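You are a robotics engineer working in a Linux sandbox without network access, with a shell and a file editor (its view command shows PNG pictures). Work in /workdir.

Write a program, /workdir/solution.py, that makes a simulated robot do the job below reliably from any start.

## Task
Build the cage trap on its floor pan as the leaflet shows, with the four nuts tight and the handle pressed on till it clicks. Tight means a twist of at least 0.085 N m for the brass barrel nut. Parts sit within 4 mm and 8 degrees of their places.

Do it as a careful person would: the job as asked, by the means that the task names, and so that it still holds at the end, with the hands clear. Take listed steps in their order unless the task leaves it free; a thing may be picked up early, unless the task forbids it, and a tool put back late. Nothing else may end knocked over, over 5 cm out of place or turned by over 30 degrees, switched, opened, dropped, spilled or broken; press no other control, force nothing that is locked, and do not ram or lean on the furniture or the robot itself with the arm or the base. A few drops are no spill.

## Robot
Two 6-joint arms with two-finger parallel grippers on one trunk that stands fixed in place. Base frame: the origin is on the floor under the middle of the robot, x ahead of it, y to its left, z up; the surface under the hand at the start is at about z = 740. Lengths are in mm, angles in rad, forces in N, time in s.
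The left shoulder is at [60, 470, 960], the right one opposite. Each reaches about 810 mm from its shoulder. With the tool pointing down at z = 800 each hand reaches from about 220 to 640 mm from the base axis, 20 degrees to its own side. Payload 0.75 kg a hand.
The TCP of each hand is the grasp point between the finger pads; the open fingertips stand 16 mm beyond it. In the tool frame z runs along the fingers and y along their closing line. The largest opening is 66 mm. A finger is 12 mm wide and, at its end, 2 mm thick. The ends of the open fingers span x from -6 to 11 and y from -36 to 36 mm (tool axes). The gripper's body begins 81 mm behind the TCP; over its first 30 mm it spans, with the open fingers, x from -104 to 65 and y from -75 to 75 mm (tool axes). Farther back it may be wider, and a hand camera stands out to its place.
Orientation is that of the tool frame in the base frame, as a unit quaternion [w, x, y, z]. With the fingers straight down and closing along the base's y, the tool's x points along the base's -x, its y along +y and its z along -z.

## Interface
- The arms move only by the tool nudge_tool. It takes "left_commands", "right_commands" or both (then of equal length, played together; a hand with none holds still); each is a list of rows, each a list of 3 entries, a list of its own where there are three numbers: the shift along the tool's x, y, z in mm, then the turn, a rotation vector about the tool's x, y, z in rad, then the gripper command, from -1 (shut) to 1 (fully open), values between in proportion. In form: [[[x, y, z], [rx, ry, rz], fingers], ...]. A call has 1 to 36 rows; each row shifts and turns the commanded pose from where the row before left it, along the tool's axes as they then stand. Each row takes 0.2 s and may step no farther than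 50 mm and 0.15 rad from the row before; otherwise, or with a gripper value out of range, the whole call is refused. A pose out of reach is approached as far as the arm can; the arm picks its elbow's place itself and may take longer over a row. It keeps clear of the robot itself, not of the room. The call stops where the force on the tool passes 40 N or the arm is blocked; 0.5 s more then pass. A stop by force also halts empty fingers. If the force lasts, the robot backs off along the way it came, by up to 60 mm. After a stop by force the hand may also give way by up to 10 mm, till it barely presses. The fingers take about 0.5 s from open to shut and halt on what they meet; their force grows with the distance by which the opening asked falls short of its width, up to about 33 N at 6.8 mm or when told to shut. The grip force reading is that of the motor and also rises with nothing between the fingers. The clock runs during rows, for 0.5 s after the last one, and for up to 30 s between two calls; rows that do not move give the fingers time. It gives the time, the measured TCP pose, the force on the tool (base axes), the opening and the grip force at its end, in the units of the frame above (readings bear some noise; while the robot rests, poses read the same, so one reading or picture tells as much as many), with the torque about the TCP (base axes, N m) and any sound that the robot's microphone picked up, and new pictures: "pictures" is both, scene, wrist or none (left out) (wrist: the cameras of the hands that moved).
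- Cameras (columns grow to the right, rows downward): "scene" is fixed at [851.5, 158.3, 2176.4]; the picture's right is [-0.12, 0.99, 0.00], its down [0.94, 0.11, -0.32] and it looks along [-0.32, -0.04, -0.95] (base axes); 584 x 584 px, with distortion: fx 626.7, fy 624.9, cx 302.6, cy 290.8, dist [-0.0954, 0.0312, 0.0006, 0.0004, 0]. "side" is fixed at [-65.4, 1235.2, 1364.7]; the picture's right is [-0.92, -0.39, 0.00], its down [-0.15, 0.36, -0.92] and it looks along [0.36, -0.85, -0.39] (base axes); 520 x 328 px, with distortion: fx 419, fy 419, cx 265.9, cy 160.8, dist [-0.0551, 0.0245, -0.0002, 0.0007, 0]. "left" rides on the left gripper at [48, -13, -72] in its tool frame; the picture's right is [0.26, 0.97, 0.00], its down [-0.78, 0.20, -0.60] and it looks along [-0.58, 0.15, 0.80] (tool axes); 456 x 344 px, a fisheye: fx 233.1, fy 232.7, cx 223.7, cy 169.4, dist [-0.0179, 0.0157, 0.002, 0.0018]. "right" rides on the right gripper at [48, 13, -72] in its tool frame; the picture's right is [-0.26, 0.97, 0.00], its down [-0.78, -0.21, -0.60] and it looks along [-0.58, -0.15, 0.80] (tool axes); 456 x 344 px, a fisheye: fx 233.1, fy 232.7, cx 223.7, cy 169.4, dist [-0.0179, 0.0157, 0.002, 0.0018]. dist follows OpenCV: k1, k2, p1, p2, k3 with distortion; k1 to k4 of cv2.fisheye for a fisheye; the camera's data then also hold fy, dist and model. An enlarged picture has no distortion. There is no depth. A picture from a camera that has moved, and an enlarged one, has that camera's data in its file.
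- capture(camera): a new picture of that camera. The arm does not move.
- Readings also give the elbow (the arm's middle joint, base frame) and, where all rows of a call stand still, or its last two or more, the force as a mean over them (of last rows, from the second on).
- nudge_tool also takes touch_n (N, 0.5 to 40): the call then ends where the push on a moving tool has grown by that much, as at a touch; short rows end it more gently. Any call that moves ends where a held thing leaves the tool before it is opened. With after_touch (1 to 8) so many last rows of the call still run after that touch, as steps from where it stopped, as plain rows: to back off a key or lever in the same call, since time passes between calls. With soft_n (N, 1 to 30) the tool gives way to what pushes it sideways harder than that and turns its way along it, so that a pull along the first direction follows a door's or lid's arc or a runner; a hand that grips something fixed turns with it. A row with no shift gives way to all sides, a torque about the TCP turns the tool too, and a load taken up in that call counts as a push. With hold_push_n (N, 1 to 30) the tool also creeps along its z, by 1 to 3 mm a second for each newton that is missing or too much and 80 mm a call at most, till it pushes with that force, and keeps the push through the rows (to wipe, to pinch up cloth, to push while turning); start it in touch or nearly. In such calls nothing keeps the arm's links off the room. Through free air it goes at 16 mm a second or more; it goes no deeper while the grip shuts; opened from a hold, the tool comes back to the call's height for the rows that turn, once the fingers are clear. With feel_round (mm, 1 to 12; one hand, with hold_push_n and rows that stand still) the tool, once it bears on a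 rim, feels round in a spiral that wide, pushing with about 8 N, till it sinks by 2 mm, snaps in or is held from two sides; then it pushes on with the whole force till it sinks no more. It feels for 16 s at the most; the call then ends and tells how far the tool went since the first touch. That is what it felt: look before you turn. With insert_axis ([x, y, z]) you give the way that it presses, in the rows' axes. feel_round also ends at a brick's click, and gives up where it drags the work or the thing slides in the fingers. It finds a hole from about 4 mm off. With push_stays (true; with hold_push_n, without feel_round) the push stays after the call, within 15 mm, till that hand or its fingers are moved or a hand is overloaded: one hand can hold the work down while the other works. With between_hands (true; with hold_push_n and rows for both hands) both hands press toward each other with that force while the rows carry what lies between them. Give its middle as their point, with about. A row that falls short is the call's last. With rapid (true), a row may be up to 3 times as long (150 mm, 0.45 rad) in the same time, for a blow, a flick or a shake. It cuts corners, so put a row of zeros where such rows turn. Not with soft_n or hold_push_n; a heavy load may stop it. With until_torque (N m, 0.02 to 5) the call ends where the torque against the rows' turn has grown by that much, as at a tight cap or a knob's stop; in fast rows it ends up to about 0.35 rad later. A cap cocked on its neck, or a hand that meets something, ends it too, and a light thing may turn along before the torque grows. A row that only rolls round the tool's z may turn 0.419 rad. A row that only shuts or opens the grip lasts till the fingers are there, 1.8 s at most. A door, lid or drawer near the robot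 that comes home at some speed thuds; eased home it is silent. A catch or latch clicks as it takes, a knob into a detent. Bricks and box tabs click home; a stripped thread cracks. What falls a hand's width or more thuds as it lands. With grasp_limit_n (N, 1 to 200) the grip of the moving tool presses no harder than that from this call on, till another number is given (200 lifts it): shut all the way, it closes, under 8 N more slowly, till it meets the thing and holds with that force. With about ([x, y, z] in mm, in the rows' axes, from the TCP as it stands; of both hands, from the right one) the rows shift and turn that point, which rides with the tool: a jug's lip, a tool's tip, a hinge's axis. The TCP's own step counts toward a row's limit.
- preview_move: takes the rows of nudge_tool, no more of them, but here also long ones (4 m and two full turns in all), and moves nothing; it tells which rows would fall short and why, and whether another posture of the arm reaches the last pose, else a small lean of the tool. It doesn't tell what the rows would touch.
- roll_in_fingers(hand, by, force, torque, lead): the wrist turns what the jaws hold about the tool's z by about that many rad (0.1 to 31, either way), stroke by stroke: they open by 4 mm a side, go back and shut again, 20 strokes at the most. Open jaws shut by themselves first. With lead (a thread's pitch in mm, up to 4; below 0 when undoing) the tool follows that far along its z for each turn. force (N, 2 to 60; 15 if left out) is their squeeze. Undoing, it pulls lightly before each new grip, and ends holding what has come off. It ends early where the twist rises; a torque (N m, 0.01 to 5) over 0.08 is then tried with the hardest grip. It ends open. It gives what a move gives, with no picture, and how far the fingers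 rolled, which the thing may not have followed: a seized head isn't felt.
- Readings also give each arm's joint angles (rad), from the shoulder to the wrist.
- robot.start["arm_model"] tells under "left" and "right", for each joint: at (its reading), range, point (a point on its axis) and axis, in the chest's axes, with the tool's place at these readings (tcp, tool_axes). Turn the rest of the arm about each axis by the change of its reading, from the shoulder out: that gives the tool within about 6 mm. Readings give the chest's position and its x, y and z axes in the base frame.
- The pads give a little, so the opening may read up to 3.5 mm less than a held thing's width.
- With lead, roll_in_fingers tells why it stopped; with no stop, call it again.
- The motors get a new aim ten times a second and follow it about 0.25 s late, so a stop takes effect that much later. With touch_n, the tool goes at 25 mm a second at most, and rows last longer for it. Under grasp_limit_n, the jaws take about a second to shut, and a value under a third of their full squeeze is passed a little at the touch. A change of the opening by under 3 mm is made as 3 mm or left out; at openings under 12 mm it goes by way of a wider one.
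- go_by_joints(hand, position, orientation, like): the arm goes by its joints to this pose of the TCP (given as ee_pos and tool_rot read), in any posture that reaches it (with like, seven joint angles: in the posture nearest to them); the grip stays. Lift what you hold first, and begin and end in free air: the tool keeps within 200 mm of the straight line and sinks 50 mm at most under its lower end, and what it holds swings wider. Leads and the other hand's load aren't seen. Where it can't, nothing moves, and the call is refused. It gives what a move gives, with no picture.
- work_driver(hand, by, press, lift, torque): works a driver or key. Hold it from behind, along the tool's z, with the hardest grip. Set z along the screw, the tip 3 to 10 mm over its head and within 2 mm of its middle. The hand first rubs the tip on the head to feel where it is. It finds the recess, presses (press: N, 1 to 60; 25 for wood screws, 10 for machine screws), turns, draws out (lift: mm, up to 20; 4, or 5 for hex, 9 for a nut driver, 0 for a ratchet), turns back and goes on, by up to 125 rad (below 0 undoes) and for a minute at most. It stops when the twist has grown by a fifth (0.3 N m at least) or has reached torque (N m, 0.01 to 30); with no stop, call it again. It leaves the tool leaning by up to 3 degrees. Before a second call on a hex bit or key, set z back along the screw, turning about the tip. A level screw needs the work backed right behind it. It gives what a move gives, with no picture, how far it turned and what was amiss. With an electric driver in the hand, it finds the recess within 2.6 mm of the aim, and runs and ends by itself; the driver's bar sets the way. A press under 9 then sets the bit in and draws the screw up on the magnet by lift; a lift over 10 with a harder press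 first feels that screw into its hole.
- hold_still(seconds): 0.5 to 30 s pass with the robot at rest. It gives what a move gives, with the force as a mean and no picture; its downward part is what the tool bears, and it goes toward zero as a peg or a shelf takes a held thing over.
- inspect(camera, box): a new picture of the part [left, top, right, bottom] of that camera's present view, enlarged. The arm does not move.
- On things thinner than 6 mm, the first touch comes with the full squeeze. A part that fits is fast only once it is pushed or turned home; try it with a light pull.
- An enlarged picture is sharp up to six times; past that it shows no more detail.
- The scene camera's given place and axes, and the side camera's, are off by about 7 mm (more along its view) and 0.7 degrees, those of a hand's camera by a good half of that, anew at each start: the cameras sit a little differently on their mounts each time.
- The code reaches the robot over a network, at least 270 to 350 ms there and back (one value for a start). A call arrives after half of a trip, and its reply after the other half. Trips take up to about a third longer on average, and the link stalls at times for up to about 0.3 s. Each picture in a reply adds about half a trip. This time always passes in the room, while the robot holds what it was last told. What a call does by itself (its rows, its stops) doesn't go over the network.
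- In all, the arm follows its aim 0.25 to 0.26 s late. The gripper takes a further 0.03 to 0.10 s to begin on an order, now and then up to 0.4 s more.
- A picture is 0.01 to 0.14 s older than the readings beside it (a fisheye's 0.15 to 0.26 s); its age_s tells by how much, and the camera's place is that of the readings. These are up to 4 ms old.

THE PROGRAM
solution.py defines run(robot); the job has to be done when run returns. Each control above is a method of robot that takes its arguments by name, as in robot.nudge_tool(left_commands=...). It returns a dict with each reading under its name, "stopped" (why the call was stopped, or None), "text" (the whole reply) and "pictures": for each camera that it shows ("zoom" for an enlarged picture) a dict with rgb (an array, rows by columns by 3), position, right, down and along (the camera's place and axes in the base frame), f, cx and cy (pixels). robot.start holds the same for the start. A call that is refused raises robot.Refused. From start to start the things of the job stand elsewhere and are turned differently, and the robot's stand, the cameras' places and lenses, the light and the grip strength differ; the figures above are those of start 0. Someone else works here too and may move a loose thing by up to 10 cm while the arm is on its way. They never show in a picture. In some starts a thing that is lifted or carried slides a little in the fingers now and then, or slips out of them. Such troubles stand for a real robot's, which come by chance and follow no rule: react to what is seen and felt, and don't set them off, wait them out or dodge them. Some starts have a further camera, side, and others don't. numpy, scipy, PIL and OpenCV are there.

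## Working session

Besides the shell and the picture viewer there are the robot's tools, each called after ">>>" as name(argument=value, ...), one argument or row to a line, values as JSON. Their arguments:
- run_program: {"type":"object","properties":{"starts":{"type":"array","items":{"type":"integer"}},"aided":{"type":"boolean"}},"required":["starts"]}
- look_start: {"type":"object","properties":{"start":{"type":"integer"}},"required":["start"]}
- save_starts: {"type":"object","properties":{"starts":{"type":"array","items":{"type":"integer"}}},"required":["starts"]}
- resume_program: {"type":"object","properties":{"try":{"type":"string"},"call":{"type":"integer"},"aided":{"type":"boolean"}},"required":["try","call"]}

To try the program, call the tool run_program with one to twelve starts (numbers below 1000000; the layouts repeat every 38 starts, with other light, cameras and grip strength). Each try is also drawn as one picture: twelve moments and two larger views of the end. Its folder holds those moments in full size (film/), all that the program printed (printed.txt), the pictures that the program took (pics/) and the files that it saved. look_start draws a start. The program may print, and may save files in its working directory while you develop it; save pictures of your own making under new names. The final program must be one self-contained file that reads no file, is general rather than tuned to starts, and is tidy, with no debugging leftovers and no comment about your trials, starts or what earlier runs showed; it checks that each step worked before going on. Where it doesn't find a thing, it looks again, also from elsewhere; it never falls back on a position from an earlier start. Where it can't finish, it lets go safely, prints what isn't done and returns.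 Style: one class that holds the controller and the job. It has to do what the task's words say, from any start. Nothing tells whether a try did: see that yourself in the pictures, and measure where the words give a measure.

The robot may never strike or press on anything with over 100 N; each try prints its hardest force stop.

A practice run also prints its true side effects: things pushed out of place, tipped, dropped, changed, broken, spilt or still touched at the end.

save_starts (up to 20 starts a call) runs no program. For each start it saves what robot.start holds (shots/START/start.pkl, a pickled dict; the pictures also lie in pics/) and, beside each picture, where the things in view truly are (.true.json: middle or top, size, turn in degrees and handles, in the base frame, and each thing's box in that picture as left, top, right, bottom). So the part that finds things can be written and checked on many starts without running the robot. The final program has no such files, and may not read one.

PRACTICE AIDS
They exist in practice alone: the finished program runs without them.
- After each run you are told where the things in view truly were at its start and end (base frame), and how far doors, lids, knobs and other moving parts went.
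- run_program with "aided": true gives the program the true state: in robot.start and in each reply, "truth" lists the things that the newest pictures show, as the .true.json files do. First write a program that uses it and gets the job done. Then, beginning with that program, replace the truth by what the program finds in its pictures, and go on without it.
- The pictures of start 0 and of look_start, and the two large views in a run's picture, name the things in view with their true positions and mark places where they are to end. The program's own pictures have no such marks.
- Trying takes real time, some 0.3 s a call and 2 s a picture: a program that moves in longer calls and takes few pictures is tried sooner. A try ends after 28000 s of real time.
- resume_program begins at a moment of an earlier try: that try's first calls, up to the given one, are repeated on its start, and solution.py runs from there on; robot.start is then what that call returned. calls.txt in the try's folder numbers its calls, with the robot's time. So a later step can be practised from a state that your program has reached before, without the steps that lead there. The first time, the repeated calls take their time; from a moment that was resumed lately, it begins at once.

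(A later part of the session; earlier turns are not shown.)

View /workdir/v/ends037.png

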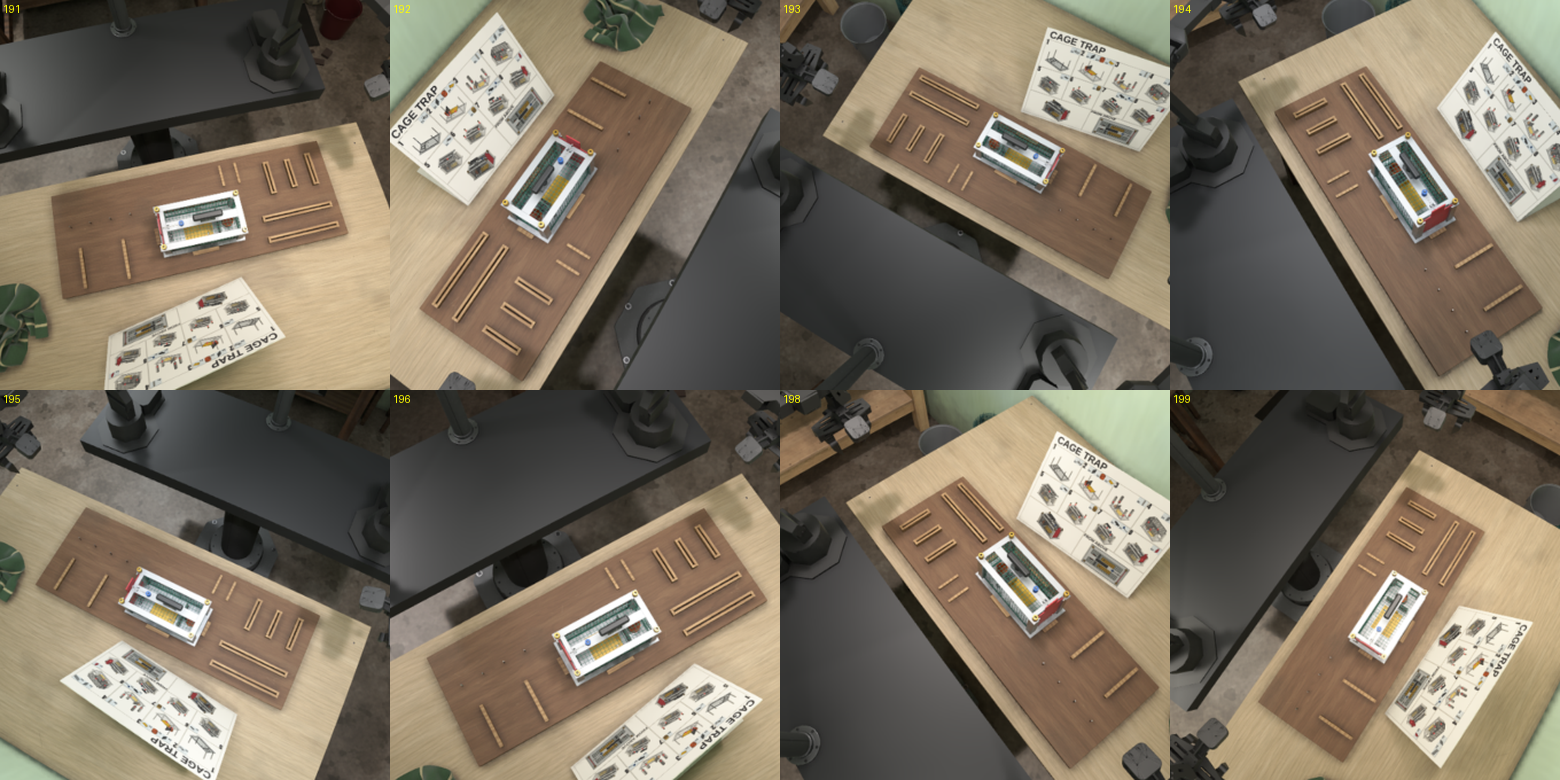

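>>> run_program(
  starts=[220],
)

```text
start 220: the program ran to its end; ended at 1613 s after 838 calls; force stops 0; side effects: none; picture: runs/039_start220/film.png
truly, at the start (base frame, mm): yellow treadle middle [325.0, 132.0, 778.0], turned -90.0 degrees; orange bait cup middle [582.0, -55.0, 771.0], turned 25.0 degrees; grooved corner post middle [388.0, -193.0, 810.0], turned -90.0 degrees; grooved corner post middle [388.0, -255.0, 810.0], turned -90.0 degrees; grooved corner post middle [388.0, -317.0, 810.0], turned -90.0 degrees; grooved corner post middle [388.0, -379.0, 810.0], turned -90.0 degrees; long green side panel middle [555.0, 310.0, 808.0], turned -90.0 degrees; long green side panel middle [490.0, 310.0, 808.0], turned -90.0 degrees; green end panel middle [365.0, 395.0, 808.0], turned 0.0 degrees; low grey bait guard middle [365.0, 325.0, 789.0], turned 0.0 degrees; red drop shutter middle [365.0, 252.0, 825.0], turned 0.0 degrees; trap roof middle [515.0, -290.0, 786.0], turned -90.0 degrees; blue trigger lever middle [359.0, 39.0, 766.0], turned 22.0 degrees; brass barrel nut middle [290.0, -335.0, 766.0], turned 177.0 degrees; brass barrel nut middle [428.0, -391.0, 766.0], turned 154.0 degrees; brass barrel nut middle [327.0, -329.0, 766.0], turned -49.0 degrees
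truly, at the end (base frame, mm): yellow treadle middle [470.0, 4.0, 773.0], turned -90.0 degrees; orange bait cup middle [470.0, 92.0, 774.0], turned 119.0 degrees; grooved corner post middle [519.0, 118.0, 813.0], turned 178.0 degrees; grooved corner post middle [518.0, -97.0, 813.0], turned 90.0 degrees; grooved corner post middle [421.0, 118.0, 813.0], turned -91.0 degrees; grooved corner post middle [420.0, -96.0, 813.0], turned 0.0 degrees; long green side panel middle [418.0, 11.0, 815.0], turned -90.0 degrees; long green side panel middle [521.0, 11.0, 815.0], turned -90.0 degrees; green end panel middle [469.0, 121.0, 815.0], turned 0.0 degrees; low grey bait guard middle [470.0, 62.0, 792.0], turned 180.0 degrees; red drop shutter middle [469.0, -99.0, 832.0], turned 180.0 degrees; trap roof middle [469.0, 10.0, 882.0], turned -90.0 degrees; blue trigger lever middle [469.0, -64.0, 877.0], turned -90.0 degrees; brass barrel nut middle [418.0, -99.0, 877.0], turned 21.0 degrees; brass barrel nut middle [522.0, 120.0, 877.0], turned 64.0 degrees; brass barrel nut middle [522.0, -100.0, 877.0], turned 53.0 degrees
Trying again, since the corner post is not where it was.
```

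View /workdir/runs/039_start220/film.png

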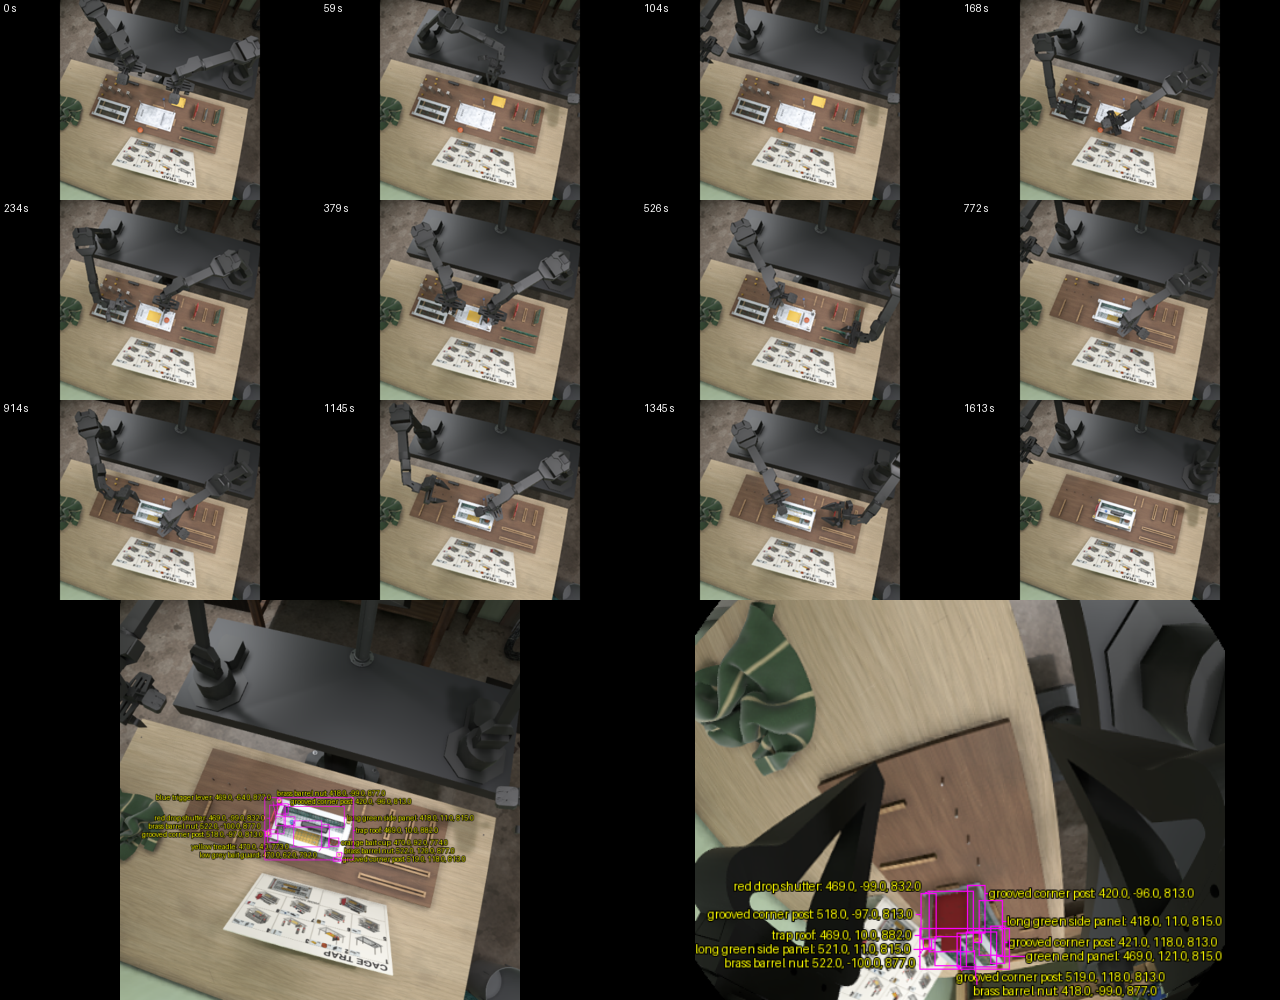

